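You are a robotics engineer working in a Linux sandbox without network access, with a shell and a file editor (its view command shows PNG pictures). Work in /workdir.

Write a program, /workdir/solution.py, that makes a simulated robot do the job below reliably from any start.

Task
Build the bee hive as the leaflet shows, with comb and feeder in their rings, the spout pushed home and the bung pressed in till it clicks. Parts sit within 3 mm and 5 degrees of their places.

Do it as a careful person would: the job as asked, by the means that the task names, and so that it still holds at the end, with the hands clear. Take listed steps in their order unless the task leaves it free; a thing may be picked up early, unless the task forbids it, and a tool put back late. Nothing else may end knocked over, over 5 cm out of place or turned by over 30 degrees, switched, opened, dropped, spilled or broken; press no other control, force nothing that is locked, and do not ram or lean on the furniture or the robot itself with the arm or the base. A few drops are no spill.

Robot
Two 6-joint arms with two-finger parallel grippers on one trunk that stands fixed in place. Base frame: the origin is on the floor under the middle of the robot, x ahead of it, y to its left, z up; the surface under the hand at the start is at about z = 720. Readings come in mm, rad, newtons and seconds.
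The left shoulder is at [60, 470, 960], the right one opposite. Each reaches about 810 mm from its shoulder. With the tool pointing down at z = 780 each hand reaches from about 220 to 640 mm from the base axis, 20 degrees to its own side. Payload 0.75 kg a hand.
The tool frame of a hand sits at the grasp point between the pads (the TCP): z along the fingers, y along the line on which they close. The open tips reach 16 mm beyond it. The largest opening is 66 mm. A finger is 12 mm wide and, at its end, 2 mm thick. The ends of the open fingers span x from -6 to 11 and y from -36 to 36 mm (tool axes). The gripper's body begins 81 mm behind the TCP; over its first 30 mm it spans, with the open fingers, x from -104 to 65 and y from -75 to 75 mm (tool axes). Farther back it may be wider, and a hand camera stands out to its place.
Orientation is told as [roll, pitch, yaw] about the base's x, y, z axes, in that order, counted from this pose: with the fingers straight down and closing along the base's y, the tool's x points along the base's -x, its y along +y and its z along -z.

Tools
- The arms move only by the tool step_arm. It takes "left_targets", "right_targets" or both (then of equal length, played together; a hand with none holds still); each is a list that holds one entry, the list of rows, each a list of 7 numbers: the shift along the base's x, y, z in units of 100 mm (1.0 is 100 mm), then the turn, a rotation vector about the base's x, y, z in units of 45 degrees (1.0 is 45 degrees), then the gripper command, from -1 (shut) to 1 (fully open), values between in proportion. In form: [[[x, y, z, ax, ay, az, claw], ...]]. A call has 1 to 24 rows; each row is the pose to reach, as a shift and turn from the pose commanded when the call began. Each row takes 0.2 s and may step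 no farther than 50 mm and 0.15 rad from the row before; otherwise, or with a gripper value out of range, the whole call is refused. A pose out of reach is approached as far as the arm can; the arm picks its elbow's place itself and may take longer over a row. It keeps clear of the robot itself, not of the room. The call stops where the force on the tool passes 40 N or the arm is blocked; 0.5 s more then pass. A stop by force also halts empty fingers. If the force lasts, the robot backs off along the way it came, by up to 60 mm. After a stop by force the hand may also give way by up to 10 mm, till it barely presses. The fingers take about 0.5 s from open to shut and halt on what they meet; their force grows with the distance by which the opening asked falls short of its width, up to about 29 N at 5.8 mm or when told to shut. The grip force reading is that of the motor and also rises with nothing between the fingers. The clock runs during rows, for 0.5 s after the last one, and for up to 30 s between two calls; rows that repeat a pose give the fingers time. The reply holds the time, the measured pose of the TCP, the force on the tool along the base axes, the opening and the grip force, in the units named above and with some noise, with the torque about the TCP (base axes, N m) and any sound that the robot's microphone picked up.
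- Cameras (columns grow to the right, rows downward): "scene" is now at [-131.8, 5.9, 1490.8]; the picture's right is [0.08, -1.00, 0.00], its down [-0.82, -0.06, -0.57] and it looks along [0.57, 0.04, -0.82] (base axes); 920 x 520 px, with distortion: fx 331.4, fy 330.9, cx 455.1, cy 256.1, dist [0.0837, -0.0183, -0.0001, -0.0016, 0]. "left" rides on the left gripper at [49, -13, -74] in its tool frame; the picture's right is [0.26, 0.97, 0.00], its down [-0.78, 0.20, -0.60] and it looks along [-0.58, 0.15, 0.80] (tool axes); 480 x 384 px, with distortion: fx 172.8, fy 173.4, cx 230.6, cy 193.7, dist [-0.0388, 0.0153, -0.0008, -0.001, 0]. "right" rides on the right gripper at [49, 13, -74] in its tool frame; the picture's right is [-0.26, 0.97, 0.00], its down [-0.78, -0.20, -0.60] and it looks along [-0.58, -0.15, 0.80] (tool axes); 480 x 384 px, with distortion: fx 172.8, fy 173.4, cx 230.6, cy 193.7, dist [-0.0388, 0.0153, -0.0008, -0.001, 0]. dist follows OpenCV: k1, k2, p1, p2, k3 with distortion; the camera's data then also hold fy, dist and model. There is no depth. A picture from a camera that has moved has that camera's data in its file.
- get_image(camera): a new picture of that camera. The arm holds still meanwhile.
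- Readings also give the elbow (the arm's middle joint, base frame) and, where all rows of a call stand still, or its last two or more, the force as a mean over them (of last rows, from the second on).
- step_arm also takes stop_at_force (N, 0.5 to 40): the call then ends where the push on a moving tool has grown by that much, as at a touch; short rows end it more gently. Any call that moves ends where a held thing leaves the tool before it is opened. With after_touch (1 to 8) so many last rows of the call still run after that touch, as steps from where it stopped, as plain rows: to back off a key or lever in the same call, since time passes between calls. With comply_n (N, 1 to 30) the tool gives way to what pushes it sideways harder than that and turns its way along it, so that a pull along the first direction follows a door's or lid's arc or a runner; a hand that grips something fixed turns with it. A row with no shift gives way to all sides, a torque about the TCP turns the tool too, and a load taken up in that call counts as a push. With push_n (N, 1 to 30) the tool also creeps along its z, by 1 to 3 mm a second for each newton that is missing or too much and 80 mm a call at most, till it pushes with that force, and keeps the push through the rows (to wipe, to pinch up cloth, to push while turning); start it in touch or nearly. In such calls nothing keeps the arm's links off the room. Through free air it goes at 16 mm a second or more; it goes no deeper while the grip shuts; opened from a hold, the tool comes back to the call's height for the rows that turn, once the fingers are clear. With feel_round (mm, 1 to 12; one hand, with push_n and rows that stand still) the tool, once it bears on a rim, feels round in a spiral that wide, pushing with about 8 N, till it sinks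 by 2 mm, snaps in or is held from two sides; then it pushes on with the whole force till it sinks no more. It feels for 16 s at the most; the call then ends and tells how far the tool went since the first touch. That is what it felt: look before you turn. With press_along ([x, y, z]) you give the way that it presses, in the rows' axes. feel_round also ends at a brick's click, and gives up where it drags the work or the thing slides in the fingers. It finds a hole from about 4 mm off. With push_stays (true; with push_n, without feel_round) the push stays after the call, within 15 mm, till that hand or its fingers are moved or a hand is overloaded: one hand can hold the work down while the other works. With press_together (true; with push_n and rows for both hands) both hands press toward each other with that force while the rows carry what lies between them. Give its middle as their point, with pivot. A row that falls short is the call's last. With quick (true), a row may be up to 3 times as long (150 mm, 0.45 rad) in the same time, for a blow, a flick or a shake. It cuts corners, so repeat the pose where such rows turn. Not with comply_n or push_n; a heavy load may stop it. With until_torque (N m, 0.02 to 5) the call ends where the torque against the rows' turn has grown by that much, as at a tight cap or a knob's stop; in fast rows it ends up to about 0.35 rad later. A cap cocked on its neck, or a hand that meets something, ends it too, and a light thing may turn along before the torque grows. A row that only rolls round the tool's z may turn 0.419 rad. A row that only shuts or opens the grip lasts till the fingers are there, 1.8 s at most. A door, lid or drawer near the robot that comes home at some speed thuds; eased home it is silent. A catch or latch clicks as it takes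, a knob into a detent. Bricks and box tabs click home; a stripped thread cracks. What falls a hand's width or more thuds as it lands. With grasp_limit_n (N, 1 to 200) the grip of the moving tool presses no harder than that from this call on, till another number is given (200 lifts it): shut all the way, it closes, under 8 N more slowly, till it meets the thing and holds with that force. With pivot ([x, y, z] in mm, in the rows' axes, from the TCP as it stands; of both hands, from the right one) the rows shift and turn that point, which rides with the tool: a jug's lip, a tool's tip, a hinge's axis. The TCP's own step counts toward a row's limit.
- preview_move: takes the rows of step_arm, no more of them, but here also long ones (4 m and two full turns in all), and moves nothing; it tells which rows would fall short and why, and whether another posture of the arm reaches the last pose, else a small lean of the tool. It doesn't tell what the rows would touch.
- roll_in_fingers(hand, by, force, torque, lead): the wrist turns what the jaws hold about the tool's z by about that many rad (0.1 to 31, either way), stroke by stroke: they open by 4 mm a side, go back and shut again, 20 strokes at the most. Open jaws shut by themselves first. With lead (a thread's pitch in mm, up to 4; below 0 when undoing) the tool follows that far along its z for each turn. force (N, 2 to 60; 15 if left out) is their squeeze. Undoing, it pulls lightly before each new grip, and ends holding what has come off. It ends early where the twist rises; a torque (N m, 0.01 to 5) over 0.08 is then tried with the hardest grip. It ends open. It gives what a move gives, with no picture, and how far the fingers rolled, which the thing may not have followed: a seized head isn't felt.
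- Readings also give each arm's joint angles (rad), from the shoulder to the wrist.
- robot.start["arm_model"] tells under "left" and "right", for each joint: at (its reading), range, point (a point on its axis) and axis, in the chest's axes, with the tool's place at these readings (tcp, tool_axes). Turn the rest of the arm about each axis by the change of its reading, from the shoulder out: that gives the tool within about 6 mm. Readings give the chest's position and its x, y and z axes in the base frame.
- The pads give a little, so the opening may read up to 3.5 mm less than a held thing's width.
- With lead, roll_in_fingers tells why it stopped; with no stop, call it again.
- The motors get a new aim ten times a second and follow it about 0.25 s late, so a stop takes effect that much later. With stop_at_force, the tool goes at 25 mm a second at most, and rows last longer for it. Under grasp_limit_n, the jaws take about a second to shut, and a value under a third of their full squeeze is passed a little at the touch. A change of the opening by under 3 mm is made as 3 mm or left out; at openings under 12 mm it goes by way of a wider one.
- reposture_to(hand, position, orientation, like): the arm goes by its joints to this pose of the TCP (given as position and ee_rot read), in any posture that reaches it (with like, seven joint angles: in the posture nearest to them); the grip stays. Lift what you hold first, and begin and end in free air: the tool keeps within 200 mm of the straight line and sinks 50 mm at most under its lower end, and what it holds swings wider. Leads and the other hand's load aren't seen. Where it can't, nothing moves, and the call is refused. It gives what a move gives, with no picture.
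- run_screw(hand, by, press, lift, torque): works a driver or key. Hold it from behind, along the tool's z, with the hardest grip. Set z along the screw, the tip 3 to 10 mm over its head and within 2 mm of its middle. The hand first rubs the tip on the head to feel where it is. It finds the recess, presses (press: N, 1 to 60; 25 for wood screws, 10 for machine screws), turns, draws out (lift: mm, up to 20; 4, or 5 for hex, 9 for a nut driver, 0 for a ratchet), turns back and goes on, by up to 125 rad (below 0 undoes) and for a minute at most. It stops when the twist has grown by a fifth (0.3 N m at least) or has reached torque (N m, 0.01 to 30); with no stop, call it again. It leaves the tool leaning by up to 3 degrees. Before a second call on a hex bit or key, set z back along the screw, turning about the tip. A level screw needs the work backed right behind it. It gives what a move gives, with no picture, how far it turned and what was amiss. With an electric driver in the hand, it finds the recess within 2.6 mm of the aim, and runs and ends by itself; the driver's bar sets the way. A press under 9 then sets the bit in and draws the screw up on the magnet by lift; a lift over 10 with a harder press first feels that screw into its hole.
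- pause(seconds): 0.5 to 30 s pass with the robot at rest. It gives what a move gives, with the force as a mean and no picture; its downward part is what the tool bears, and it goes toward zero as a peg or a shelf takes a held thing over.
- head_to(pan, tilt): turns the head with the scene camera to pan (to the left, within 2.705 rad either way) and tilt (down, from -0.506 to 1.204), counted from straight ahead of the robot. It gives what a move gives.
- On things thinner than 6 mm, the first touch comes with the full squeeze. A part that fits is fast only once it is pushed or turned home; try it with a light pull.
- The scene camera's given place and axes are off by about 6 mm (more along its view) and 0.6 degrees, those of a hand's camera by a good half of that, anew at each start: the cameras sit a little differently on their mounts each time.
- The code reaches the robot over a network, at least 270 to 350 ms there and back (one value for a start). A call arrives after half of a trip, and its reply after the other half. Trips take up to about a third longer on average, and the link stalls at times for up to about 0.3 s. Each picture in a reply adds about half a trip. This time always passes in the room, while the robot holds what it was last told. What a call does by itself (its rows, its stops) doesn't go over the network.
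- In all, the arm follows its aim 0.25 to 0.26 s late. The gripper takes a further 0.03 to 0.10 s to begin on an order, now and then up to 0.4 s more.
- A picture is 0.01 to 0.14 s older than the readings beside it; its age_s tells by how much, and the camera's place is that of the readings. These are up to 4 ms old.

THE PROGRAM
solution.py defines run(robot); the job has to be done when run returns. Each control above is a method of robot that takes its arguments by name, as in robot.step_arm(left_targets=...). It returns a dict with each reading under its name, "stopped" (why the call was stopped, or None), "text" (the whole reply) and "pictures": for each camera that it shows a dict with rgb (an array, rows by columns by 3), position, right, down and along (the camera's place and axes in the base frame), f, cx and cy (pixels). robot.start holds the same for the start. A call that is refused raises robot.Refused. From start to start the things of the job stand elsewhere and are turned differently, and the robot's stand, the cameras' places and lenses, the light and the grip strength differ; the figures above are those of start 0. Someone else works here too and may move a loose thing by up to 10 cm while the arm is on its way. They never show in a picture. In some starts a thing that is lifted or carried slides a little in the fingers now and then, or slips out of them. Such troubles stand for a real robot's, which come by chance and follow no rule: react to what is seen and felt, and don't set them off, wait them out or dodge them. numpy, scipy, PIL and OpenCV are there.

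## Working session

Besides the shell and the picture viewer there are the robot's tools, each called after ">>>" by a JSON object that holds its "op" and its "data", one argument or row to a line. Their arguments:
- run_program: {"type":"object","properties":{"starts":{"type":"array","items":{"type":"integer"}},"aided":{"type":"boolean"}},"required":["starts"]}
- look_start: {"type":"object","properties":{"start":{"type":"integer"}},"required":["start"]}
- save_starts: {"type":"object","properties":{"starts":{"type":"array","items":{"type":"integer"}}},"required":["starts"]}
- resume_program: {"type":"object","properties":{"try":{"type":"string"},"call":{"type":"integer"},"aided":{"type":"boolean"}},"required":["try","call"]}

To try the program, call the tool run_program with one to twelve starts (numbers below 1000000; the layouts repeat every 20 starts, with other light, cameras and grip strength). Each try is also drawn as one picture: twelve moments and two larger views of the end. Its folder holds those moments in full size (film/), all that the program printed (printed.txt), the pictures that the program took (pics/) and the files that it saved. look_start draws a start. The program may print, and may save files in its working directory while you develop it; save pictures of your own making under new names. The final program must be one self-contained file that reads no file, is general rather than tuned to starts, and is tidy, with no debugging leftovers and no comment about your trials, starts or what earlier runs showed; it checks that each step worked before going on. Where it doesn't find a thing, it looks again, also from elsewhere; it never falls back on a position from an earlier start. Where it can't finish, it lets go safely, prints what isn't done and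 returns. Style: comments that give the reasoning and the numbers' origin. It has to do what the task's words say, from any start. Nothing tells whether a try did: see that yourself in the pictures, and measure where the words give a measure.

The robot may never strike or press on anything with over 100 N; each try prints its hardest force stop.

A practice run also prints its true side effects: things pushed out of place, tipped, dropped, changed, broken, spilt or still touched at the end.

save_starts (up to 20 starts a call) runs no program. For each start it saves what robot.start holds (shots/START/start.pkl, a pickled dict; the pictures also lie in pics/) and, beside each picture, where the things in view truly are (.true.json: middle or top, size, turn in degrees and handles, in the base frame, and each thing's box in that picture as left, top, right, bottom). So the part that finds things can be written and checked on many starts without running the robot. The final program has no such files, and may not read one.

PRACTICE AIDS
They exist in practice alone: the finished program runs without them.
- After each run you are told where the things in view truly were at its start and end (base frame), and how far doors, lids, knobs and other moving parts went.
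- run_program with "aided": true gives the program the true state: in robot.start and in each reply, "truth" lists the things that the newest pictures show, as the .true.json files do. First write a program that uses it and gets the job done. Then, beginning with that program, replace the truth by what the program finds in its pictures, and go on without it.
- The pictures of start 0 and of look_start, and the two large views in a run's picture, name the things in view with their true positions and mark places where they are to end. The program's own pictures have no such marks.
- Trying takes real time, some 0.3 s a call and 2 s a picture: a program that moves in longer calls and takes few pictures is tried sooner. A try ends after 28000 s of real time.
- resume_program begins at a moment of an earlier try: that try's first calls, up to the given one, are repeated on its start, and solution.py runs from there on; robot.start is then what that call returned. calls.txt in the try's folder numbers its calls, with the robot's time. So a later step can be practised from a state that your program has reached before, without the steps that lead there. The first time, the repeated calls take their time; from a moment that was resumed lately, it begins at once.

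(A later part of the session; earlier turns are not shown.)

>>> {"op": "run_program", "data": {
  "starts": [378,379,380,381,382,383,384,385,386,387,388,389],
  "aided": true
}}

```text
start 378: the program ran to its end; ended at 840 s after 356 calls; force stops 0; side effects: none; picture: runs/048_start378/film.png
truly, at the start (base frame, mm): hive floor middle [420.0, -157.0, 738.0], turned 106.0 degrees; wax comb middle [540.0, 239.0, 744.0], turned 83.0 degrees; blue brood frame middle [408.0, 266.0, 763.0], turned 56.0 degrees; entrance spout middle [341.0, 70.0, 739.0], turned -99.0 degrees; green riser frame middle [475.0, 32.0, 756.0], turned -1.0 degrees; yellow honey frame middle [507.0, -368.0, 753.0], turned -91.0 degrees; yellow honey frame middle [348.0, -591.0, 753.0], turned -164.0 degrees; orange feeder middle [296.0, -336.0, 742.0], turned -108.0 degrees; hive lid middle [504.0, -528.0, 744.0], turned -91.0 degrees; cork bung middle [581.0, -207.0, 734.0], turned -175.0 degrees; brood board middle [439.0, 130.0, 735.0], turned -99.0 degrees; honey board middle [430.0, -447.0, 735.0], turned -91.0 degrees
truly, at the end (base frame, mm): hive floor middle [345.0, -148.0, 738.0], turned -152.0 degrees; blue brood frame middle [352.0, -162.0, 781.0], turned -152.0 degrees; entrance spout middle [320.0, -101.0, 768.0], turned -152.0 degrees; green riser frame middle [352.0, -162.0, 834.0], turned -152.0 degrees; yellow honey frame middle [352.0, -161.0, 916.0], turned 29.0 degrees; yellow honey frame middle [351.0, -161.0, 876.0], turned -152.0 degrees; hive lid middle [352.0, -161.0, 947.0], turned 29.0 degrees; cork bung middle [352.0, -161.0, 949.0], turned -135.0 degrees; honey board middle [430.0, -447.0, 735.0], turned -91.0 degrees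; corn mill crank middle [460.0, -829.0, 905.0], turned to -0.0 degrees (shut 0.0, open 360.0)
truly, parts that move: corn mill crank turns from 0 (shut) to 360 (open) degrees: -0 at the start, -0 to -0 on the way, -0 at the end
The hive is built.
real 1088 s, cpu 85 s, calls 356 | [355]   miss bung [-0.1  0.1 -0.3] 0.17

start 379: the program ran to its end; ended at 890 s after 393 calls; force stops 0; side effects: none; picture: runs/048_start379/film.png
truly, at the start (base frame, mm): hive floor middle [541.0, 11.0, 738.0], turned 91.0 degrees; wax comb middle [598.0, 307.0, 744.0], turned -166.0 degrees; blue brood frame middle [427.0, 382.0, 763.0], turned -18.0 degrees; entrance spout middle [399.0, 187.0, 739.0], turned -93.0 degrees; green riser frame middle [561.0, 174.0, 756.0], turned -93.0 degrees; yellow honey frame middle [570.0, -235.0, 753.0], turned -90.0 degrees; yellow honey frame middle [382.0, -481.0, 752.0], turned 134.0 degrees; orange feeder middle [423.0, -94.0, 734.0], turned 43.0 degrees; hive lid middle [569.0, -420.0, 744.0], turned -179.0 degrees; cork bung middle [587.0, -97.0, 734.0], turned 142.0 degrees; honey board middle [495.0, -315.0, 735.0], turned -90.0 degrees; brood board middle [490.0, 257.0, 735.0], turned -93.0 degrees
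truly, at the end (base frame, mm): hive floor middle [415.0, -5.0, 738.0], turned -146.0 degrees; blue brood frame middle [423.0, -17.0, 781.0], turned -146.0 degrees; entrance spout middle [385.0, 40.0, 768.0], turned -146.0 degrees; green riser frame middle [423.0, -17.0, 834.0], turned -146.0 degrees; yellow honey frame middle [423.0, -17.0, 876.0], turned 34.0 degrees; yellow honey frame middle [423.0, -16.0, 916.0], turned 34.0 degrees; hive lid middle [424.0, -16.0, 947.0], turned -145.0 degrees; cork bung middle [424.0, -16.0, 949.0], turned 99.0 degrees; corn mill crank middle [510.0, -729.0, 905.0], turned to -0.0 degrees (shut 0.0, open 360.0); honey board middle [495.0, -315.0, 735.0], turned -90.0 degrees
truly, parts that move: corn mill crank turns from 0 (shut) to 360 (open) degrees: -0 at the start, -0 to -0 on the way, -0 at the end
The hive is built.
real 1144 s, cpu 93 s, calls 393 | [392]   miss bung [-0.1 -0.1 -0.8] 0.34

start 380: the program ran to its end; ended at 1249 s after 483 calls; force stops 0; side effects: none; picture: runs/048_start380/film.png
truly, at the start (base frame, mm): hive floor middle [509.0, 53.0, 738.0], turned 38.0 degrees; wax comb middle [582.0, 379.0, 744.0], turned 74.0 degrees; blue brood frame middle [426.0, 515.0, 762.0], turned 117.0 degrees; entrance spout middle [403.0, 266.0, 739.0], turned -92.0 degrees; green riser frame middle [565.0, 257.0, 756.0], turned -92.0 degrees; yellow honey frame middle [556.0, -146.0, 753.0], turned -89.0 degrees; yellow honey frame middle [401.0, -309.0, 753.0], turned -89.0 degrees; orange feeder middle [348.0, 22.0, 734.0], turned -127.0 degrees; hive lid middle [558.0, -346.0, 744.0], turned -101.0 degrees; cork bung middle [333.0, -184.0, 742.0], turned -111.0 degrees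; brood board middle [492.0, 339.0, 735.0], turned -92.0 degrees; honey board middle [483.0, -227.0, 735.0], turned -89.0 degrees
truly, at the end (base frame, mm): hive floor middle [396.0, 65.0, 738.0], turned -132.0 degrees; blue brood frame middle [407.0, 55.0, 781.0], turned -132.0 degrees; entrance spout middle [356.0, 101.0, 768.0], turned -132.0 degrees; green riser frame middle [407.0, 55.0, 834.0], turned -132.0 degrees; yellow honey frame middle [406.0, 55.0, 876.0], turned -132.0 degrees; yellow honey frame middle [406.0, 55.0, 916.0], turned -132.0 degrees; hive lid middle [407.0, 55.0, 947.0], turned -132.0 degrees; cork bung middle [406.0, 55.0, 949.0], turned 166.0 degrees; corn mill crank middle [510.0, -629.0, 905.0], turned to -0.0 degrees (shut 0.0, open 360.0); brood board middle [492.0, 339.0, 735.0], turned -92.0 degrees
truly, parts that move: corn mill crank turns from 0 (shut) to 360 (open) degrees: -0 at the start, -0 to -0 on the way, -0 at the end
Setback: the left arm stopped in row 24 (left hand): the held thing left the tool; the commanded pose is now the measured one
Setback: the right arm stopped in row 8 (right hand): the held thing left the tool; the commanded pose is now the measured one
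The hive is built.
real 1484 s, cpu 233 s, calls 483 | [482]   miss bung [-0.1  0.  -0.3] 0.33

start 381: the program ran to its end; ended at 877 s after 392 calls; force stops 0; side effects: none; picture: runs/048_start381/film.png
truly, at the start (base frame, mm): hive floor middle [513.0, -39.0, 738.0], turned -90.0 degrees; wax comb middle [577.0, 289.0, 744.0], turned 177.0 degrees; blue brood frame middle [421.0, 400.0, 761.0], turned 111.0 degrees; entrance spout middle [379.0, 148.0, 739.0], turned -91.0 degrees; green riser frame middle [513.0, 139.0, 756.0], turned 154.0 degrees; yellow honey frame middle [540.0, -197.0, 753.0], turned 88.0 degrees; yellow honey frame middle [384.0, -314.0, 753.0], turned 95.0 degrees; orange feeder middle [648.0, -96.0, 734.0], turned 117.0 degrees; hive lid middle [426.0, -479.0, 743.0], turned -82.0 degrees; cork bung middle [393.0, -95.0, 734.0], turned -122.0 degrees; honey board middle [488.0, -315.0, 735.0], turned -92.0 degrees; brood board middle [468.0, 221.0, 735.0], turned -91.0 degrees
truly, at the end (base frame, mm): hive floor middle [394.0, -32.0, 738.0], turned -150.0 degrees; blue brood frame middle [401.0, -45.0, 781.0], turned -150.0 degrees; entrance spout middle [366.0, 14.0, 768.0], turned -150.0 degrees; green riser frame middle [401.0, -44.0, 834.0], turned -150.0 degrees; yellow honey frame middle [401.0, -44.0, 876.0], turned 30.0 degrees; yellow honey frame middle [401.0, -44.0, 916.0], turned -150.0 degrees; hive lid middle [401.0, -44.0, 947.0], turned 30.0 degrees; cork bung middle [401.0, -44.0, 949.0], turned -139.0 degrees; corn mill crank middle [510.0, -729.0, 905.0], turned to -0.0 degrees (shut 0.0, open 360.0); honey board middle [488.0, -315.0, 735.0], turned -92.0 degrees
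truly, parts that move: corn mill crank turns from 0 (shut) to 360 (open) degrees: -0 at the start, -0 to -0 on the way, -0 at the end
Setback: the right arm stopped in row 12 (right hand): the held thing left the tool; the commanded pose is now the measured one
The hive is built.
real 1075 s, cpu 104 s, calls 392 | [391]   miss bung [-0.1  0.  -0.4] 0.41

start 382: the program ran to its end; ended at 807 s after 357 calls; force stops 0; side effects: none; picture: runs/048_start382/film.png
truly, at the start (base frame, mm): hive floor middle [477.0, -47.0, 738.0], turned -110.0 degrees; wax comb middle [585.0, 308.0, 744.0], turned 74.0 degrees; blue brood frame middle [397.0, 325.0, 763.0], turned 44.0 degrees; entrance spout middle [402.0, 201.0, 739.0], turned -97.0 degrees; green riser frame middle [562.0, 177.0, 756.0], turned -97.0 degrees; yellow honey frame middle [553.0, -234.0, 753.0], turned -85.0 degrees; yellow honey frame middle [386.0, -499.0, 752.0], turned 6.0 degrees; orange feeder middle [612.0, -112.0, 734.0], turned -74.0 degrees; hive lid middle [566.0, -393.0, 744.0], turned -85.0 degrees; cork bung middle [393.0, -237.0, 742.0], turned -70.0 degrees; honey board middle [485.0, -320.0, 735.0], turned -85.0 degrees; brood board middle [497.0, 265.0, 735.0], turned -97.0 degrees
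truly, at the end (base frame, mm): hive floor middle [401.0, -15.0, 738.0], turned -144.0 degrees; blue brood frame middle [409.0, -27.0, 781.0], turned -144.0 degrees; entrance spout middle [369.0, 28.0, 768.0], turned -144.0 degrees; green riser frame middle [409.0, -27.0, 834.0], turned -144.0 degrees; yellow honey frame middle [410.0, -27.0, 876.0], turned 36.0 degrees; yellow honey frame middle [410.0, -27.0, 916.0], turned -144.0 degrees; hive lid middle [411.0, -27.0, 947.0], turned 36.0 degrees; cork bung middle [411.0, -27.0, 949.0], turned -109.0 degrees; corn mill crank middle [510.0, -729.0, 905.0], turned to -0.0 degrees (shut 0.0, open 360.0); honey board middle [485.0, -320.0, 735.0], turned -85.0 degrees
truly, parts that move: corn mill crank turns from 0 (shut) to 360 (open) degrees: -0 at the start, -0 to -0 on the way, -0 at the end
The hive is built.
real 1049 s, cpu 87 s, calls 357 | [356]   miss bung [ 0.   0.1 -0.4] 0.15

start 383: the program ran to its end; ended at 838 s after 376 calls; force stops 0; side effects: none; picture: runs/048_start383/film.png
truly, at the start (base frame, mm): hive floor middle [496.0, -38.0, 738.0], turned -20.0 degrees; wax comb middle [564.0, 322.0, 744.0], turned -179.0 degrees; blue brood frame middle [440.0, 357.0, 763.0], turned -118.0 degrees; entrance spout middle [399.0, 191.0, 739.0], turned -90.0 degrees; green riser frame middle [561.0, 186.0, 756.0], turned -90.0 degrees; yellow honey frame middle [566.0, -228.0, 753.0], turned -90.0 degrees; yellow honey frame middle [410.0, -327.0, 753.0], turned -96.0 degrees; orange feeder middle [499.0, -491.0, 734.0], turned -118.0 degrees; hive lid middle [565.0, -388.0, 744.0], turned -90.0 degrees; cork bung middle [375.0, -82.0, 734.0], turned 140.0 degrees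; honey board middle [491.0, -307.0, 735.0], turned -90.0 degrees; brood board middle [486.0, 266.0, 735.0], turned -90.0 degrees
truly, at the end (base frame, mm): hive floor middle [394.0, -3.0, 738.0], turned -143.0 degrees; blue brood frame middle [403.0, -14.0, 781.0], turned -143.0 degrees; entrance spout middle [361.0, 40.0, 768.0], turned -143.0 degrees; green riser frame middle [403.0, -14.0, 834.0], turned -143.0 degrees; yellow honey frame middle [403.0, -12.0, 916.0], turned 37.0 degrees; yellow honey frame middle [403.0, -13.0, 876.0], turned 37.0 degrees; hive lid middle [403.0, -12.0, 947.0], turned 37.0 degrees; cork bung middle [403.0, -12.0, 949.0], turned -139.0 degrees; corn mill crank middle [510.0, -729.0, 905.0], turned to -0.0 degrees (shut 0.0, open 360.0)
truly, parts that move: corn mill crank turns from 0 (shut) to 360 (open) degrees: -0 at the start, -0 to -0 on the way, -0 at the end
The hive is built.
real 1069 s, cpu 91 s, calls 376 | [375]   miss bung [-0.   0.1 -0.3] 0.10

start 384: the program ran to its end; ended at 1020 s after 436 calls; force stops 0; side effects: none; picture: runs/048_start384/film.png
truly, at the start (base frame, mm): hive floor middle [413.0, -52.0, 738.0], turned 79.0 degrees; wax comb middle [574.0, 292.0, 744.0], turned -175.0 degrees; blue brood frame middle [395.0, 329.0, 763.0], turned 23.0 degrees; entrance spout middle [357.0, 177.0, 739.0], turned -95.0 degrees; green riser frame middle [477.0, 137.0, 756.0], turned -94.0 degrees; yellow honey frame middle [514.0, -255.0, 753.0], turned -173.0 degrees; yellow honey frame middle [356.0, -454.0, 753.0], turned -90.0 degrees; orange feeder middle [370.0, -172.0, 734.0], turned -176.0 degrees; hive lid middle [514.0, -455.0, 744.0], turned -90.0 degrees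; cork bung middle [279.0, -101.0, 734.0], turned 81.0 degrees; brood board middle [451.0, 244.0, 735.0], turned -95.0 degrees; honey board middle [440.0, -375.0, 735.0], turned -90.0 degrees
truly, at the end (base frame, mm): hive floor middle [359.0, -50.0, 738.0], turned -149.0 degrees; blue brood frame middle [367.0, -63.0, 781.0], turned -149.0 degrees; entrance spout middle [332.0, -5.0, 768.0], turned -149.0 degrees; green riser frame middle [367.0, -64.0, 834.0], turned -149.0 degrees; yellow honey frame middle [367.0, -64.0, 916.0], turned -149.0 degrees; yellow honey frame middle [367.0, -64.0, 876.0], turned 31.0 degrees; hive lid middle [367.0, -64.0, 947.0], turned 31.0 degrees; cork bung middle [367.0, -64.0, 949.0], turned 84.0 degrees; corn mill crank middle [460.0, -779.0, 905.0], turned to -0.0 degrees (shut 0.0, open 360.0); honey board middle [440.0, -375.0, 735.0], turned -90.0 degrees
truly, parts that move: corn mill crank turns from 0 (shut) to 360 (open) degrees: -0 at the start, -0 to -0 on the way, -0 at the end
Setback: the left arm stopped in row 5 (left hand): the held thing left the tool; the commanded pose is now the measured one
Setback: the right arm stopped in row 9 (right hand): the held thing left the tool; the commanded pose is now the measured one
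The hive is built.
real 1214 s, cpu 147 s, calls 436 | [435]   miss bung [ 0.1  0.  -0.7] 0.23

start 385: the program ran to its end; ended at 870 s after 383 calls; force stops 0; side effects: none; picture: runs/048_start385/film.png
truly, at the start (base frame, mm): hive floor middle [498.0, 43.0, 738.0], turned 75.0 degrees; wax comb middle [595.0, 417.0, 744.0], turned -156.0 degrees; blue brood frame middle [400.0, 468.0, 762.0], turned -135.0 degrees; entrance spout middle [401.0, 228.0, 739.0], turned -87.0 degrees; green riser frame middle [538.0, 264.0, 756.0], turned 149.0 degrees; yellow honey frame middle [527.0, -134.0, 753.0], turned 161.0 degrees; yellow honey frame middle [375.0, -378.0, 753.0], turned 118.0 degrees; orange feeder middle [352.0, -78.0, 742.0], turned 75.0 degrees; hive lid middle [563.0, -319.0, 744.0], turned 75.0 degrees; cork bung middle [342.0, -177.0, 742.0], turned 103.0 degrees; honey board middle [493.0, -222.0, 735.0], turned -90.0 degrees; brood board middle [484.0, 308.0, 735.0], turned -87.0 degrees
truly, at the end (base frame, mm): hive floor middle [393.0, 56.0, 738.0], turned -149.0 degrees; blue brood frame middle [400.0, 43.0, 781.0], turned -149.0 degrees; entrance spout middle [365.0, 101.0, 768.0], turned -149.0 degrees; green riser frame middle [400.0, 42.0, 834.0], turned -148.0 degrees; yellow honey frame middle [399.0, 43.0, 876.0], turned -148.0 degrees; yellow honey frame middle [399.0, 43.0, 916.0], turned 32.0 degrees; hive lid middle [398.0, 43.0, 947.0], turned 32.0 degrees; cork bung middle [398.0, 43.0, 949.0], turned 22.0 degrees; corn mill crank middle [510.0, -629.0, 905.0], turned to -0.0 degrees (shut 0.0, open 360.0); brood board middle [484.0, 308.0, 735.0], turned -86.0 degrees
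truly, parts that move: corn mill crank turns from 0 (shut) to 360 (open) degrees: -0 at the start, -0 to -0 on the way, -0 at the end
The hive is built.
real 1174 s, cpu 91 s, calls 383 | [382]   miss bung [ 0.   0.1 -0.3] 0.10

start 386: the program ran to its end; ended at 831 s after 363 calls; force stops 0; side effects: none; picture: runs/048_start386/film.png
truly, at the start (base frame, mm): hive floor middle [534.0, -64.0, 738.0], turned -77.0 degrees; wax comb middle [597.0, 294.0, 744.0], turned 86.0 degrees; blue brood frame middle [360.0, 377.0, 762.0], turned 7.0 degrees; entrance spout middle [410.0, 174.0, 739.0], turned -89.0 degrees; green riser frame middle [572.0, 172.0, 756.0], turned -89.0 degrees; yellow honey frame middle [559.0, -261.0, 753.0], turned -94.0 degrees; yellow honey frame middle [389.0, -394.0, 753.0], turned 80.0 degrees; orange feeder middle [346.0, -280.0, 742.0], turned -75.0 degrees; hive lid middle [549.0, -421.0, 744.0], turned -94.0 degrees; cork bung middle [386.0, -98.0, 734.0], turned -8.0 degrees; brood board middle [496.0, 251.0, 735.0], turned -89.0 degrees; honey board middle [479.0, -336.0, 735.0], turned -94.0 degrees
truly, at the end (base frame, mm): hive floor middle [396.0, -33.0, 738.0], turned -146.0 degrees; blue brood frame middle [404.0, -46.0, 781.0], turned -146.0 degrees; entrance spout middle [366.0, 11.0, 768.0], turned -146.0 degrees; green riser frame middle [405.0, -46.0, 834.0], turned -146.0 degrees; yellow honey frame middle [405.0, -47.0, 876.0], turned -146.0 degrees; yellow honey frame middle [404.0, -47.0, 916.0], turned -146.0 degrees; hive lid middle [405.0, -47.0, 947.0], turned 34.0 degrees; cork bung middle [405.0, -47.0, 949.0], turned -29.0 degrees; corn mill crank middle [510.0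, -729.0, 905.0], turned to -0.0 degrees (shut 0.0, open 360.0); honey board middle [479.0, -336.0, 735.0], turned -94.0 degrees
truly, parts that move: corn mill crank turns from 0 (shut) to 360 (open) degrees: -0 at the start, -0 to -0 on the way, -0 at the end
The hive is built.
real 1019 s, cpu 87 s, calls 363 | [362]   miss bung [ 0.   0.1 -0.5] 0.09

start 387: the program ran to its end; ended at 921 s after 396 calls; force stops 0; side effects: none; picture: runs/048_start387/film.png
truly, at the start (base frame, mm): hive floor middle [507.0, -42.0, 738.0], turned 29.0 degrees; wax comb middle [603.0, 289.0, 744.0], turned 19.0 degrees; blue brood frame middle [395.0, 275.0, 763.0], turned -60.0 degrees; entrance spout middle [414.0, 150.0, 739.0], turned -87.0 degrees; green riser frame middle [576.0, 153.0, 756.0], turned -87.0 degrees; yellow honey frame middle [570.0, -235.0, 753.0], turned -90.0 degrees; yellow honey frame middle [412.0, -395.0, 753.0], turned -90.0 degrees; orange feeder middle [345.0, -194.0, 742.0], turned 92.0 degrees; hive lid middle [570.0, -395.0, 744.0], turned -90.0 degrees; cork bung middle [310.0, -392.0, 734.0], turned -150.0 degrees; honey board middle [495.0, -315.0, 735.0], turned -90.0 degrees; brood board middle [497.0, 230.0, 735.0], turned -87.0 degrees; corn mill crank middle [510.0, -729.0, 905.0], turned to -0.0 degrees (shut 0.0, open 360.0)
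truly, at the end (base frame, mm): hive floor middle [402.0, -25.0, 738.0], turned -144.0 degrees; blue brood frame middle [412.0, -37.0, 781.0], turned -145.0 degrees; entrance spout middle [372.0, 19.0, 768.0], turned -145.0 degrees; green riser frame middle [412.0, -37.0, 834.0], turned -145.0 degrees; yellow honey frame middle [412.0, -37.0, 876.0], turned -145.0 degrees; yellow honey frame middle [412.0, -37.0, 916.0], turned 35.0 degrees; hive lid middle [411.0, -37.0, 947.0], turned 35.0 degrees; cork bung middle [411.0, -37.0, 949.0], turned 11.0 degrees; corn mill crank middle [510.0, -729.0, 905.0], turned to -0.0 degrees (shut 0.0, open 360.0); honey board middle [495.0, -315.0, 735.0], turned -90.0 degrees
truly, parts that move: corn mill crank turns from 0 (shut) to 360 (open) degrees: -0 at the start, -0 to -0 on the way, -0 at the end
Setback: the right arm stopped in row 6 (right hand): the held thing left the tool; the commanded pose is now the measured one
The hive is built.
real 1087 s, cpu 94 s, calls 396 | [395]   miss bung [ 0.1  0.1 -0.4] 0.12

start 388: the program ran to its end; ended at 846 s after 378 calls; force stops 0; side effects: none; picture: runs/048_start388/film.png
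truly, at the start (base frame, mm): hive floor middle [511.0, -92.0, 738.0], turned 154.0 degrees; wax comb middle [570.0, 260.0, 744.0], turned -120.0 degrees; blue brood frame middle [396.0, 309.0, 763.0], turned 171.0 degrees; entrance spout middle [390.0, 149.0, 739.0], turned -99.0 degrees; green riser frame middle [553.0, 141.0, 756.0], turned 161.0 degrees; yellow honey frame middle [571.0, -332.0, 753.0], turned -88.0 degrees; yellow honey frame middle [419.0, -498.0, 753.0], turned -88.0 degrees; orange feeder middle [677.0, -165.0, 734.0], turned 82.0 degrees; hive lid middle [586.0, -553.0, 744.0], turned 3.0 degrees; cork bung middle [329.0, -109.0, 734.0], turned -179.0 degrees; brood board middle [488.0, 211.0, 735.0], turned -99.0 degrees; honey board middle [499.0, -415.0, 735.0], turned -88.0 degrees
truly, at the end (base frame, mm): hive floor middle [397.0, -95.0, 738.0], turned -146.0 degrees; blue brood frame middle [405.0, -107.0, 781.0], turned -145.0 degrees; entrance spout middle [367.0, -51.0, 768.0], turned -145.0 degrees; green riser frame middle [405.0, -107.0, 834.0], turned -145.0 degrees; yellow honey frame middle [405.0, -106.0, 876.0], turned -145.0 degrees; yellow honey frame middle [405.0, -106.0, 916.0], turned 35.0 degrees; hive lid middle [405.0, -105.0, 947.0], turned 35.0 degrees; cork bung middle [405.0, -105.0, 949.0], turned -158.0 degrees; corn mill crank middle [510.0, -779.0, 905.0], turned to -0.0 degrees (shut 0.0, open 360.0); honey board middle [499.0, -415.0, 735.0], turned -88.0 degrees
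truly, parts that move: corn mill crank turns from 0 (shut) to 360 (open) degrees: -0 at the start, -0 to -0 on the way, -0 at the end
The hive is built.
real 1093 s, cpu 98 s, calls 378 | [377]   miss bung [ 0.1 -0.1 -0.3] 0.22

start 389: the program ran to its end; ended at 859 s after 392 calls; force stops 0; side effects: none; picture: runs/048_start389/film.png
truly, at the start (base frame, mm): hive floor middle [552.0, -4.0, 738.0], turned -58.0 degrees; wax comb middle [596.0, 346.0, 744.0], turned -91.0 degrees; blue brood frame middle [425.0, 335.0, 763.0], turned -69.0 degrees; entrance spout middle [433.0, 192.0, 739.0], turned -91.0 degrees; green riser frame middle [595.0, 186.0, 756.0], turned -91.0 degrees; yellow honey frame middle [582.0, -223.0, 753.0], turned -93.0 degrees; yellow honey frame middle [381.0, -393.0, 753.0], turned -159.0 degrees; orange feeder middle [347.0, -87.0, 734.0], turned 172.0 degrees; hive lid middle [563.0, -395.0, 744.0], turned 84.0 degrees; cork bung middle [491.0, -156.0, 742.0], turned 168.0 degrees; honey board middle [502.0, -299.0, 735.0], turned -93.0 degrees; brood board middle [521.0, 267.0, 735.0], turned -91.0 degrees
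truly, at the end (base frame, mm): hive floor middle [416.0, -14.0, 738.0], turned -143.0 degrees; blue brood frame middle [424.0, -27.0, 781.0], turned -143.0 degrees; entrance spout middle [383.0, 28.0, 768.0], turned -143.0 degrees; green riser frame middle [424.0, -27.0, 834.0], turned -143.0 degrees; yellow honey frame middle [424.0, -28.0, 916.0], turned -143.0 degrees; yellow honey frame middle [424.0, -28.0, 876.0], turned 37.0 degrees; hive lid middle [424.0, -29.0, 947.0], turned 37.0 degrees; cork bung middle [424.0, -29.0, 949.0], turned 127.0 degrees; corn mill crank middle [510.0, -729.0, 905.0], turned to -0.0 degrees (shut 0.0, open 360.0)
truly, parts that move: corn mill crank turns from 0 (shut) to 360 (open) degrees: -0 at the start, -0 to -0 on the way, -0 at the end
The hive is built.
real 1104 s, cpu 98 s, calls 392 | [391]   miss bung [-0.1 -0.2 -0.5] 0.09
```

```bash
cd /workdir/dev; cat > m5.py <<'E'
from lib import *
rows=[]
for d in sorted(glob.glob('/workdir/runs/04[578]_*')):
    log=pickle.load(open(d+'/log.pkl','rb')); out={}
    for e in log:
        if e['kind']!='call' or not e['rep'].get('truth'): continue
        tr=e['rep']['truth']; by={}
        for t in tr: by.setdefault(t['name'],[]).append(t)
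        c=lambda t:np.array(t['centre'],float)
        fl=by.get('hive floor')
        if fl:
            F=pose(p=c(fl[0]))@turn(Z,fl[0]['yaw'])@shift(0,15,0)
            for n,k in (('wax comb','comb'),('hive lid','lid'),('orange feeder','feeder'),('cork bung','bung')):
                if n in by: out[k]=np.r_[norm((c(by[n][0])-F[:3,3])[:2]),c(by[n][0])[2],by[n][0]['size'][2]]
        if 'orange feeder' in by and 'yellow honey frame' in by:
            y=max(by['yellow honey frame'],key=lambda t:t['centre'][2])
            if y['centre'][2]>900: out['feeder/frame']=np.r_[norm((c(by['orange feeder'][0])-c(y))[:2]),c(by['orange feeder'][0])[2],by['orange feeder'][0]['size'][2]]
    rows.append((d[-12:],out))
for k in ('comb','feeder/frame','lid','bung'):
    A=np.array([o[k] for _,o in rows if k in o]); print(k,len(A),'across: median %.1f max %.1f'%(np.median(A[:,0]),A[:,0].max()),'z',np.unique(A[:,1].round()),'height',np.unique(A[:,2].round()),np.sort(A[:,0])[-6:])
print([t for e in log if e['kind']=='call' and e['rep'].get('truth') for t in e['rep']['truth']][-1])
E
python3 m5.py
```

```text
comb 36 across: median 1.6 max 2.7 z [762.] height [32.] [2.28 2.35 2.45 2.47 2.67 2.69]
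feeder/frame 36 across: median 1.0 max 2.2 z [910.] height [28.] [2.   2.24 2.24 2.24 2.24 2.24]
lid 36 across: median 1.6 max 3.2 z [947.] height [32.] [2.47 2.49 2.73 2.79 2.98 3.19]
bung 36 across: median 1.6 max 3.2 z [949.] height [28.] [2.47 2.49 2.73 2.79 2.98 3.19]
{'name': 'corn mill crank', 'centre': [510.0, -729.0, 905.0], 'handles': [[510.0, -696.0, 850.0]], 'moves': 'turns', 'axis': [0.0, -1.0, 0.0], 'pivot': [510.0, -764.0, 1000.0], 'now': -0.0, 'shut_open': [0.0, 360.0]}
```

```bash
cd /workdir/dev; cat > m6.py <<'E'
from lib import *
import os
if not os.path.exists('m6.pkl'):
    D=[]
    for d in sorted(glob.glob('/workdir/runs/0[34]*/log.pkl')):
        if d.split('/')[3]<'036': continue
        log=pickle.load(open(d,'rb')); calls=[e for e in log if e['kind']=='call' and e['rep'].get('truth')]
        D.append((d.split('/')[3],[(e['n'],[(t['name'],t['centre'],t.get('yaw')) for t in e['rep']['truth'] if t['name'] in NAMES]) for e in calls]))
    pickle.dump(D,open('m6.pkl','wb'))
D=pickle.load(open('m6.pkl','rb')); rows=[]; names=[]
for run,calls in D:
    for n,tr in calls[::-1]:
        lv={round(c[2]):(c,y) for nm,c,y in tr if nm not in('wax comb','cork bung','orange feeder','entrance spout') and 'board' not in nm}
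        if all(z in lv for z in (738,781,834,876,916,947)):
            F=pose(p=lv[738][0])@turn(Z,lv[738][1])@shift(0,15,0)
            rows.append([np.r_[apply(inv(F),np.array(lv[z][0],float))[:2],(lv[z][1]-lv[738][1]+90)%180-90] for z in (781,834,876,916,947)]); names.append(run); break
A=np.array(rows); print(A.shape); print('mean\n',A.mean(0)); print('sd\n',A.std(0)); S=np.diff(np.concatenate([0*A[:,:1],A],1),axis=1); print('step mean\n',S.mean(0),'\nstep sd\n',S.std(0))
r=norm(A[:,:,:2]); print('max',r.max(0),'over 2.5',(r>2.5).sum(0),'over 3',(r>3).sum(0)); print([(names[i],A[i,-1].round(1).tolist()) for i in np.argsort(-r[:,-1])[:8]])
E
python3 m6.py
```

```text
(88, 5, 3)
mean
 [[ 0.15  0.06  0.03]
 [ 0.2   0.    0.  ]
 [ 0.08 -0.1  -0.08]
 [-0.01 -0.02 -0.11]
 [-0.2   0.11 -0.07]]
sd
 [[0.59 0.53 0.41]
 [0.7  0.69 0.48]
 [0.95 0.88 0.57]
 [1.11 0.97 0.57]
 [1.25 1.18 0.64]]
step mean
 [[ 0.15  0.06  0.03]
 [ 0.05 -0.05 -0.03]
 [-0.12 -0.1  -0.08]
 [-0.09  0.08 -0.03]
 [-0.19  0.14  0.05]] 
step sd
 [[0.59 0.53 0.41]
 [0.54 0.47 0.32]
 [0.58 0.53 0.34]
 [0.55 0.52 0.24]
 [0.54 0.54 0.3 ]]
max [1.61 1.98 2.37 2.98 3.19] over 2.5 [0 0 0 4 9] over 3 [0 0 0 0 3]
[('048_start389', [2.6, 1.8, 0.0]), ('038_start311', [2.9, 1.3, 0.0]), ('038_start314', [-2.0, -2.4, 1.0]), ('048_start383', [-1.8, -2.4, 0.0]), ('045_start346', [-2.8, -0.4, 0.0]), ('048_start385', [2.4, -1.3, 1.0]), ('037_start208', [2.3, 1.0, 0.0]), ('040_start332', [-2.2, 1.3, 0.0])]
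```

```bash
cd /workdir/dev; cat > m7.py <<'E'
from lib import *
D=pickle.load(open('m6.pkl','rb')); rows=[]
for run,calls in D:
    got={}
    for n,tr in calls:
        lv={round(c[2]):(np.array(c,float),y) for nm,c,y in tr if nm not in('cork bung','entrance spout') and 'board' not in nm and (nm!='orange feeder' or round(c[2])==910) and (nm!='wax comb' or round(c[2])==762)}
        if 738 in lv:
            F=pose(p=lv[738][0])@turn(Z,lv[738][1])@shift(0,15,0)
            for z in (762,910,916):
                if z in lv: got[z]=apply(inv(F),lv[z][0])[:2]
            if 910 in lv and 916 in lv: got['rel']=apply(inv(F),lv[910][0])[:2]-apply(inv(F),lv[916][0])[:2]
    rows.append((run,got))
for k in (762,910,'rel'):
    A=np.array([g[k] for _,g in rows if k in g]); r=norm(A); print(k,len(A),'mean',A.mean(0),'sd',A.std(0),'top',np.sort(r)[-10:])
E
python3 m7.py; grep -n -i -E "place|mark" ../start0/pics/000_scene.json | head; python3 -c "
import json;d=json.load(open('/workdir/shots/0/pics/000_scene.true.json'));print(d.keys());print(d['things'][0]); print({k:v for k,v in d.items() if k!='things'})"
```

```text
762 96 mean [-9.93  2.32] sd [63.45 26.38] top [  2.47   2.5    2.62   2.65   2.67   2.67   2.69 245.5  440.83 456.55]
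910 88 mean [-0.32  0.28] sd [1.58 1.49] top [3.17 3.27 3.31 3.39 3.46 3.57 3.64 3.64 3.65 4.03]
rel 88 mean [-0.31  0.28] sd [0.86 0.9 ] top [2.   2.   2.   2.24 2.24 2.24 2.24 2.24 2.24 2.24]
dict_keys(['time_s', 'things'])
{'name': 'hive floor', 'centre': [509.0, 53.0, 738.0], 'size': [125.0, 155.0, 37.0], 'yaw': 38.0, 'tilt': 0, 'foot_top_z': [720.0, 757.0], 'box': [421, 197, 488, 250]}
{'time_s': 0.0}
```

```bash
cd /workdir/dev; cat > m8.py <<'E'
"""offset of the built frames from the floor's axis, at the start of each step: truth and estimate"""
from lib import *
import os
if not os.path.exists('m8.pkl') or len(sys.argv)>1:
    D=[]
    for d in sorted(glob.glob('/workdir/runs/0[3-9]*/log.pkl')):
        run=d.split('/')[3]
        if run<(sys.argv[1] if len(sys.argv)>1 else '037'): continue
        log=pickle.load(open(d,'rb')); out={}; step=None
        for e in log:
            if e['kind']=='state':
                step=e['step']; w=World(); w.__dict__=pickle.loads(e['state'])['world']
                out.setdefault(step,{'est':{n:w.relative('floor',n)[0][:2,3] for n in w.parts() if w.parent[n] not in (None,*SIDES)}})
            if e['kind']=='call' and e['rep'].get('truth') and step is not None:
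                lv={round(t['centre'][2]):(np.array(t['centre'],float),t['yaw']) for t in e['rep']['truth'] if t['name'] in NAMES and 'board' not in t['name'] and t['name'] not in('cork bung','entrance spout','wax comb')}
                if 738 in lv:
                    F=pose(p=lv[738][0])@turn(Z,lv[738][1])@shift(0,15,0); o={z:apply(inv(F),lv[z][0])[:2] for z in (781,834,876,916,910,947) if z in lv}; o['F']=F[:2,3]
                    out[step].setdefault('true',o); out[12]={'true':o}
        D.append((run,out))
    pickle.dump(D,open('m8.pkl','wb'))
D=pickle.load(open('m8.pkl','rb')); Zs={781:'blue frame',834:'green frame',876:'first yellow frame',916:'second yellow frame',910:'feeder',947:'lid'}
for z in Zs:
    prev=None; print(Zs[z])
    for step in range(5,13):
        A={r:o[step]['true'][z] for r,o in D if step in o and z in o[step].get('true',{}) and norm(o[step]['true'][z])<8}
        if len(A)<10: continue
        B=np.array(list(A.values())); s='  step %d n %d rms %.2f'%(step,len(B),np.sqrt((B**2).sum(1).mean()))
        if prev: C=np.array([A[r]-prev[r] for r in A if r in prev]); s+=' change %.2f'%np.sqrt((C**2).sum(1).mean())
        if step<12:
            nm=lambda o:[n for n in o[step]['est'] if n==Zs[z]]
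            E_=np.array([np.r_[o[step]['est'][Zs[z]],A[r]] for r,o in D if r in A and nm(o)]); s+=' est rms %.2f err %.2f'%(np.sqrt((E_[:,:2]**2).sum(1).mean()),np.sqrt(((E_[:,:2]-E_[:,2:])**2).sum(1).mean()))
        print(s); prev=A
E
python3 m8.py
```

```text
blue frame
  step 5 n 81 rms 0.84 est rms 0.49 err 0.74
  step 6 n 85 rms 0.76 change 1.10 est rms 0.50 err 0.89
  step 7 n 80 rms 0.78 change 0.95 est rms 0.48 err 0.85
  step 8 n 80 rms 0.76 change 0.79 est rms 0.46 err 0.85
  step 9 n 80 rms 0.81 change 0.57 est rms 0.46 err 0.94
  step 10 n 80 rms 0.83 change 0.26 est rms 0.46 err 0.96
  step 11 n 80 rms 0.84 change 0.49 est rms 0.46 err 0.97
  step 12 n 84 rms 0.82 change 0.51
green frame
  step 7 n 80 rms 1.08 est rms 0.77 err 0.93
  step 8 n 80 rms 1.01 change 1.13 est rms 0.92 err 1.04
  step 9 n 80 rms 1.01 change 0.86 est rms 0.93 err 1.27
  step 10 n 80 rms 1.02 change 0.28 est rms 0.95 err 1.28
  step 11 n 80 rms 1.04 change 0.68 est rms 0.96 err 1.40
  step 12 n 84 rms 1.03 change 0.46
first yellow frame
  step 8 n 80 rms 1.26 est rms 1.06 err 1.06
  step 9 n 80 rms 1.29 change 0.99 est rms 1.08 err 1.27
  step 10 n 80 rms 1.33 change 0.39 est rms 1.04 err 1.29
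  step 11 n 80 rms 1.29 change 0.96 est rms 1.03 err 1.46
  step 12 n 80 rms 1.26 change 0.69
second yellow frame
  step 9 n 80 rms 1.51 est rms 1.32 err 1.42
  step 10 n 80 rms 1.61 change 0.63 est rms 1.37 err 1.52
  step 11 n 80 rms 1.49 change 1.06 est rms 1.38 err 1.59
  step 12 n 80 rms 1.47 change 0.81
feeder
  step 10 n 80 rms 2.23 est rms 2.06 err 1.44
  step 11 n 74 rms 2.09 change 1.08 est rms 2.07 err 1.66
lid
  step 11 n 80 rms 1.67 est rms 1.45 err 1.58
  step 12 n 80 rms 1.77 change 1.12
```

```bash
cd /workdir/dev; cat > m9.py <<'E'
"""the feeder in its ring: estimate after each picture (world of the next track) against truth"""
from lib import *
for d in sorted(glob.glob('/workdir/runs/%s*/log.pkl'%sys.argv[1])):
    log=pickle.load(open(d,'rb')); step=None; out=[]; tr=None; pend=None
    for e in log:
        if e['kind']=='state': step=e['step']
        if step not in (9,10): continue
        if e['kind'] in('track','state') and pend and (e['kind']=='state' or e['n']!=pend[0]):
            pass
        if e['kind']=='call' and e['rep'].get('truth') and e['f']=='get_image':
            f=[t for t in e['rep']['truth'] if t['name']=='orange feeder']; y=[t for t in e['rep']['truth'] if t['name']=='yellow honey frame' and t['centre'][2]>900]
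            if f and y and abs(f[0]['centre'][2]-910)<3 and step==9: out.append('%d t%s tilt%d'%(e['n'],np.subtract(f[0]['centre'],y[0]['centre'])[:2].astype(int).tolist(),f[0]['tilt']))
        if e['kind']=='track' and e['name']=='feeder' and step==9 and e['ok']:
            w=World(); w.__dict__=pickle.loads(e['world'])
            if 'second yellow frame' in w.local and w.pose('feeder')[2,3]<900 and w.pose('feeder')[2,3]>880:
                o=(w.pose('feeder')-w.pose('second yellow frame'))[:2,3]; out.append('(%.1f %.1f)%s'%(*o,'h' if w.parent['feeder'] in SIDES else ''))
        if e['kind']=='state' and step==10:
            w=World(); w.__dict__=pickle.loads(e['state'])['world']; out.append('end (%.1f %.1f)'%tuple((w.pose('feeder')-w.pose('second yellow frame'))[:2,3])); break
    print(d.split('/')[3][-3:],' '.join(out))
E
python3 m9.py 04[78] | cut -c1-220
```

```text
366 288 t[0, 1] tilt0 (0.8 0.6)h 291 t[0, 0] tilt0 (1.2 0.9) 292 t[0, 0] tilt0 (0.4 0.2) 295 t[0, 0] tilt0 end (0.2 -0.3)
367 (0.0 0.2)h 311 t[-1, 0] tilt0 (-0.2 0.4)h 314 t[-1, 0] tilt0 (-0.1 0.3) 315 t[-1, 0] tilt0 (-0.5 0.1) 318 t[-1, 0] tilt0 end (-0.7 -0.0)
368 312 t[0, 1] tilt0 (1.0 1.2)h 315 t[0, 1] tilt0 (0.4 0.6) 316 t[0, 1] tilt0 (-0.3 0.8) 319 t[0, 1] tilt0 end (-0.3 0.8)
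369 318 t[0, -1] tilt1 (-0.3 -1.5)h 321 t[0, -1] tilt0 (-0.1 -1.9) 322 t[0, -1] tilt0 (0.2 -1.1) 325 t[0, -1] tilt0 end (0.3 -1.1)
370 321 t[0, 0] tilt0 (0.6 -0.1)h 324 t[0, 0] tilt0 (0.2 -0.7) 325 t[0, 0] tilt0 (0.1 0.1) 328 t[0, 0] tilt0 end (-0.3 -0.5)
371 311 t[0, 0] tilt0 (0.9 0.6)h 314 t[0, 0] tilt0 (-0.0 0.1) 315 t[0, 0] tilt0 (0.6 0.4) 318 t[0, 0] tilt0 end (0.5 0.2)
372 292 t[1, 0] tilt0 (-0.5 0.8)h 295 t[1, 0] tilt0 (-0.1 2.1) 296 t[1, 0] tilt0 (0.6 1.3) 299 t[1, 0] tilt0 end (0.3 0.6)
373 325 t[0, -1] tilt0 (0.0 0.3)h 328 t[0, 0] tilt0 (-0.9 -1.0) 329 t[0, 0] tilt0 (-0.5 -0.2) 333 t[0, 0] tilt0 end (-0.3 -0.4)
374 322 t[0, -2] tilt0 (0.8 -1.0)h 325 t[0, -2] tilt0 (0.6 -1.2) 326 t[0, -2] tilt0 (0.4 -2.1) 329 t[0, -2] tilt0 end (0.3 -1.6)
375 297 t[1, 0] tilt0 (0.8 -0.3)h 300 t[1, 0] tilt0 (0.6 0.2) 301 t[1, 0] tilt0 (0.4 0.3) 304 t[1, 0] tilt0 end (0.2 -0.0)
376 279 t[2, 1] tilt1 (-0.4 -0.5)h 282 t[1, 1] tilt0 (1.2 0.4) 283 t[1, 1] tilt0 (1.0 -0.1) 287 t[1, 1] tilt0 end (1.2 0.1)
377 319 t[1, -1] tilt0 (0.6 0.2)h 322 t[1, -1] tilt0 (0.8 -0.7) 323 t[1, -1] tilt0 (1.0 -1.2) 326 t[1, -1] tilt0 end (0.9 -0.9)
378 284 t[-1, 0] tilt0 (-0.3 0.4)h 287 t[-1, 0] tilt0 (0.7 -0.3) 288 t[-1, 0] tilt0 (-0.3 0.8) 292 t[-1, 0] tilt0 end (-0.2 0.4)
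379 319 t[-1, 1] tilt1 (-1.0 1.6)h 322 t[-1, 1] tilt0 (0.4 0.0) 323 t[-1, 1] tilt0 (-0.0 1.2) 326 t[-1, 1] tilt0 end (-0.2 1.0)
380 380 t[2, -1] tilt0 (1.0 -0.4)h 383 t[1, 0] tilt0 (1.2 -0.8) 384 t[1, 0] tilt0 (1.6 -0.3) 388 t[1, 0] tilt0 end (1.2 -0.3)
381 303 t[-1, 0] tilt0 (-0.3 0.4)h 306 t[-1, 0] tilt0 (0.2 1.4) 307 t[-1, 0] tilt0 (-0.6 0.6) 310 t[-1, 0] tilt0 end (-0.9 0.1)
382 285 t[1, -1] tilt1 (0.8 -1.0)h 288 t[1, -1] tilt0 (0.1 -2.4) 289 t[1, -1] tilt0 (0.9 -1.3) 292 t[1, -1] tilt0 end (1.0 -1.2)
383 301 t[1, 0] tilt0 (1.0 -0.2)h 304 t[1, 0] tilt0 (1.3 1.1) 305 t[1, 0] tilt0 (0.9 0.8) 308 t[1, 0] tilt0 end (0.8 0.6)
384 339 t[1, 1] tilt1 (0.1 0.6)h 342 t[1, 1] tilt0 (1.0 2.5) 343 t[1, 1] tilt0 (0.7 1.7) 347 t[1, 1] tilt0 end (0.5 1.5)
385 283 t[1, 1] tilt0 (1.2 -0.3)h 286 t[1, 1] tilt0 (-1.3 0.3) 287 t[1, 1] tilt0 (0.3 1.1) 291 t[1, 1] tilt0 end (1.6 1.8)
386 294 t[0, -1] tilt0 (0.9 0.1)h 297 t[0, -1] tilt0 (0.8 -0.7) 298 t[0, -1] tilt0 (0.3 -0.8) 301 t[0, -1] tilt0 end (0.0 -1.0)
387 317 t[0, 0] tilt0 (0.5 -0.7)h 320 t[1, 0] tilt0 (0.9 1.1) 321 t[1, 0] tilt0 (0.6 0.3) 324 t[1, 0] tilt0 end (0.5 -0.1)
388 308 t[2, -1] tilt3 (1.9 -0.3)h 311 t[2, -1] tilt0 (1.6 -1.5) 312 t[2, -1] tilt0 (1.2 -0.4) 315 t[2, -1] tilt0 end (1.1 -0.3)
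389 319 t[1, 0] tilt0 (1.8 -0.1)h 322 t[1, 0] tilt0 (1.2 0.7) 323 t[1, 0] tilt0 (0.8 -0.6) 326 t[1, 0] tilt0 end (1.0 -0.5)
```

```bash
cd /workdir/dev; cat mk.py; sed -n 70,120p wrap.py
```

```text
"""mk.py [last step] [run first-step] [exp.py]: builds solution.py with the dev wrapper"""
import sys,glob,pickle,base64,zlib
src=''.join(open(f).read() for f in sorted(glob.glob('/workdir/src/[a-z]_*.py')))
exp=open('/workdir/dev/'+sys.argv.pop()).read() if sys.argv[-1].endswith('.py') and len(sys.argv)>1 else ''
last=int(sys.argv[1]) if len(sys.argv)>1 else 99; first=0; state=''; call=0
if len(sys.argv)>2:
    first=int(sys.argv[3]); d=glob.glob(f'/workdir/runs/{sys.argv[2]}*')[0]
    e=[e for e in pickle.load(open(d+'/log.pkl','rb')) if e['kind']=='state' and e['step']==first][0]
    state=base64.b64encode(zlib.compress(e['state'])).decode(); call=e['n']; print('resume',d.split('/')[-1],'call',call)
open('/workdir/solution.py','w').write(src+exp+f'\nLAST={last}; FIRST={first}; CALL0={call}; STATE={state!r}\n'+open('/workdir/dev/wrap.py').read())
        except Exception: note('CRASH', traceback.format_exc()[-1200:]); raise
    return g
for _n in ('free_hands', 'overview', 'survey', 'clear_site', 'lay_floor', 'place'): setattr(Job, _n, functools.wraps(getattr(Job, _n))(_guard(getattr(Job, _n))))
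_steps = Job.steps
def steps(self):
    out = []
    for i, (nm, f) in enumerate(_steps(self)):
        def g(f=f, i=i):
            if i > LAST: raise KeyboardInterrupt
            LOG.append(dict(kind='state', n=CALLS[0], step=i, state=pickle.dumps({k: (v.__dict__ if k == 'world' else v) for k, v in self.__dict__.items() if k not in ('robot', 'reply')})))
            note('=== step', i, getattr(f, '__name__', None) or f.args, 't=%.0f cpu=%.0f' % (self.reply['t'], time.process_time())); return f()
        if i >= FIRST: out.append((nm, g))
    return out
Job.steps = steps
if STATE:
    def init(self, robot):
        d = pickle.loads(zlib.decompress(base64.b64decode(STATE))); w = World(); w.__dict__ = d.pop('world'); self.__dict__.update(d); self.world = w; self.robot = robot; self.reply = robot.start
    Job.__init__ = init; Job.begin = lambda s: None
    _ov = Job.overview
    Job.overview = lambda s: _ov(s) if CALLS[0] > CALL0 else None
_run = run
def run(robot):
    t0 = time.time()
    try: _run(Tap(robot))
    except KeyboardInterrupt: pass
    except Exception: note(traceback.format_exc()[-1500:] if not isinstance(sys.exc_info()[1], Setback) else 'END ' + str(sys.exc_info()[1]))
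    open('notes.txt', 'w').write('\n'.join(NOTE) + '\n'); pickle.dump(LOG, open('log.pkl', 'wb'))
    print('real %.0f s, cpu %.0f s, calls %d' % (time.time() - t0, time.process_time(), CALLS[0]), '|', NOTE[-1][-300:])
```

```bash
cd /workdir/dev; cat > t.py <<'E'
from ed import *
sub('g_job.py','''    def push_backed(self, side):
''','''    def centre(self, side, name):
        """Holds a part just clear of the bottom and brings it to the middle of its ring.

        Each camera measures best across its view, so both look. Together they err by some 0.5 mm.
        """
        self.see(side, name)
        for _ in range(3):
            self.settle(side, self.tool_at(name, 1.5), self.world.pose(name)[:3, 3], (0.35, 0.35, 1.2))
            self.world.slip(name, 0.5)
            self.world.slip('floor', 0.5)
            for hand in SIDES:
                self.see(hand, name)
            if norm(self.to_go(name)[:2]) < 0.6:
                return

    def push_backed(self, side):
''')
sub('g_job.py','''            self.lower(side, name)
            self.release(side, name)
''','''            self.lower(side, name)
            if name == 'feeder':        # its ring's 1.5 mm of play would add to the 2 mm of the pegs below
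                self.centre(side, name)
            self.release(side, name)
''')
E
python3 t.py; cat > x5.py <<'E'

# ======== practice only: places the feeder four times
_place0 = Job.place
def _place(self, name):
    _place0(self, name)
    for _ in range(3 * (name == 'feeder')):
        self.built.remove(name); self.world.attach(name, None, spread(1, 1)); note('AGAIN')
        side = self.fetch(name); self.lower(side, name); self.centre(side, name); self.release(side, name); self.confirm(name)
Job.place = _place
_centre0 = Job.centre
def _centre(self, side, name):
    note('CENTRE'); _centre0(self, side, name); note('CENTRED')
Job.centre = _centre
E
python3 mk.py 99 x5.py 2>&1; python3 - <<'E'
import re
s=open('/workdir/solution.py').read(); print(len(s.splitlines()), 'AGAIN' in s, re.findall(r'LAST=.*',s)[:1])
E
OMP_NUM_THREADS=1 python3 mock.py 3
```

```text
2703 True ["LAST=99; FIRST=0; CALL0=0; STATE=''"]
3 cpu 28 sim 534 calls 197 pics 116 bun:r0 flo:r20 com:l10 blu:l10 spo:l10 spo:l10 back 0.98 blu:r10 gre:l20 yel:r10 yel:r0 fee:r10 lid:r20 bun:r20 lid:r20
```

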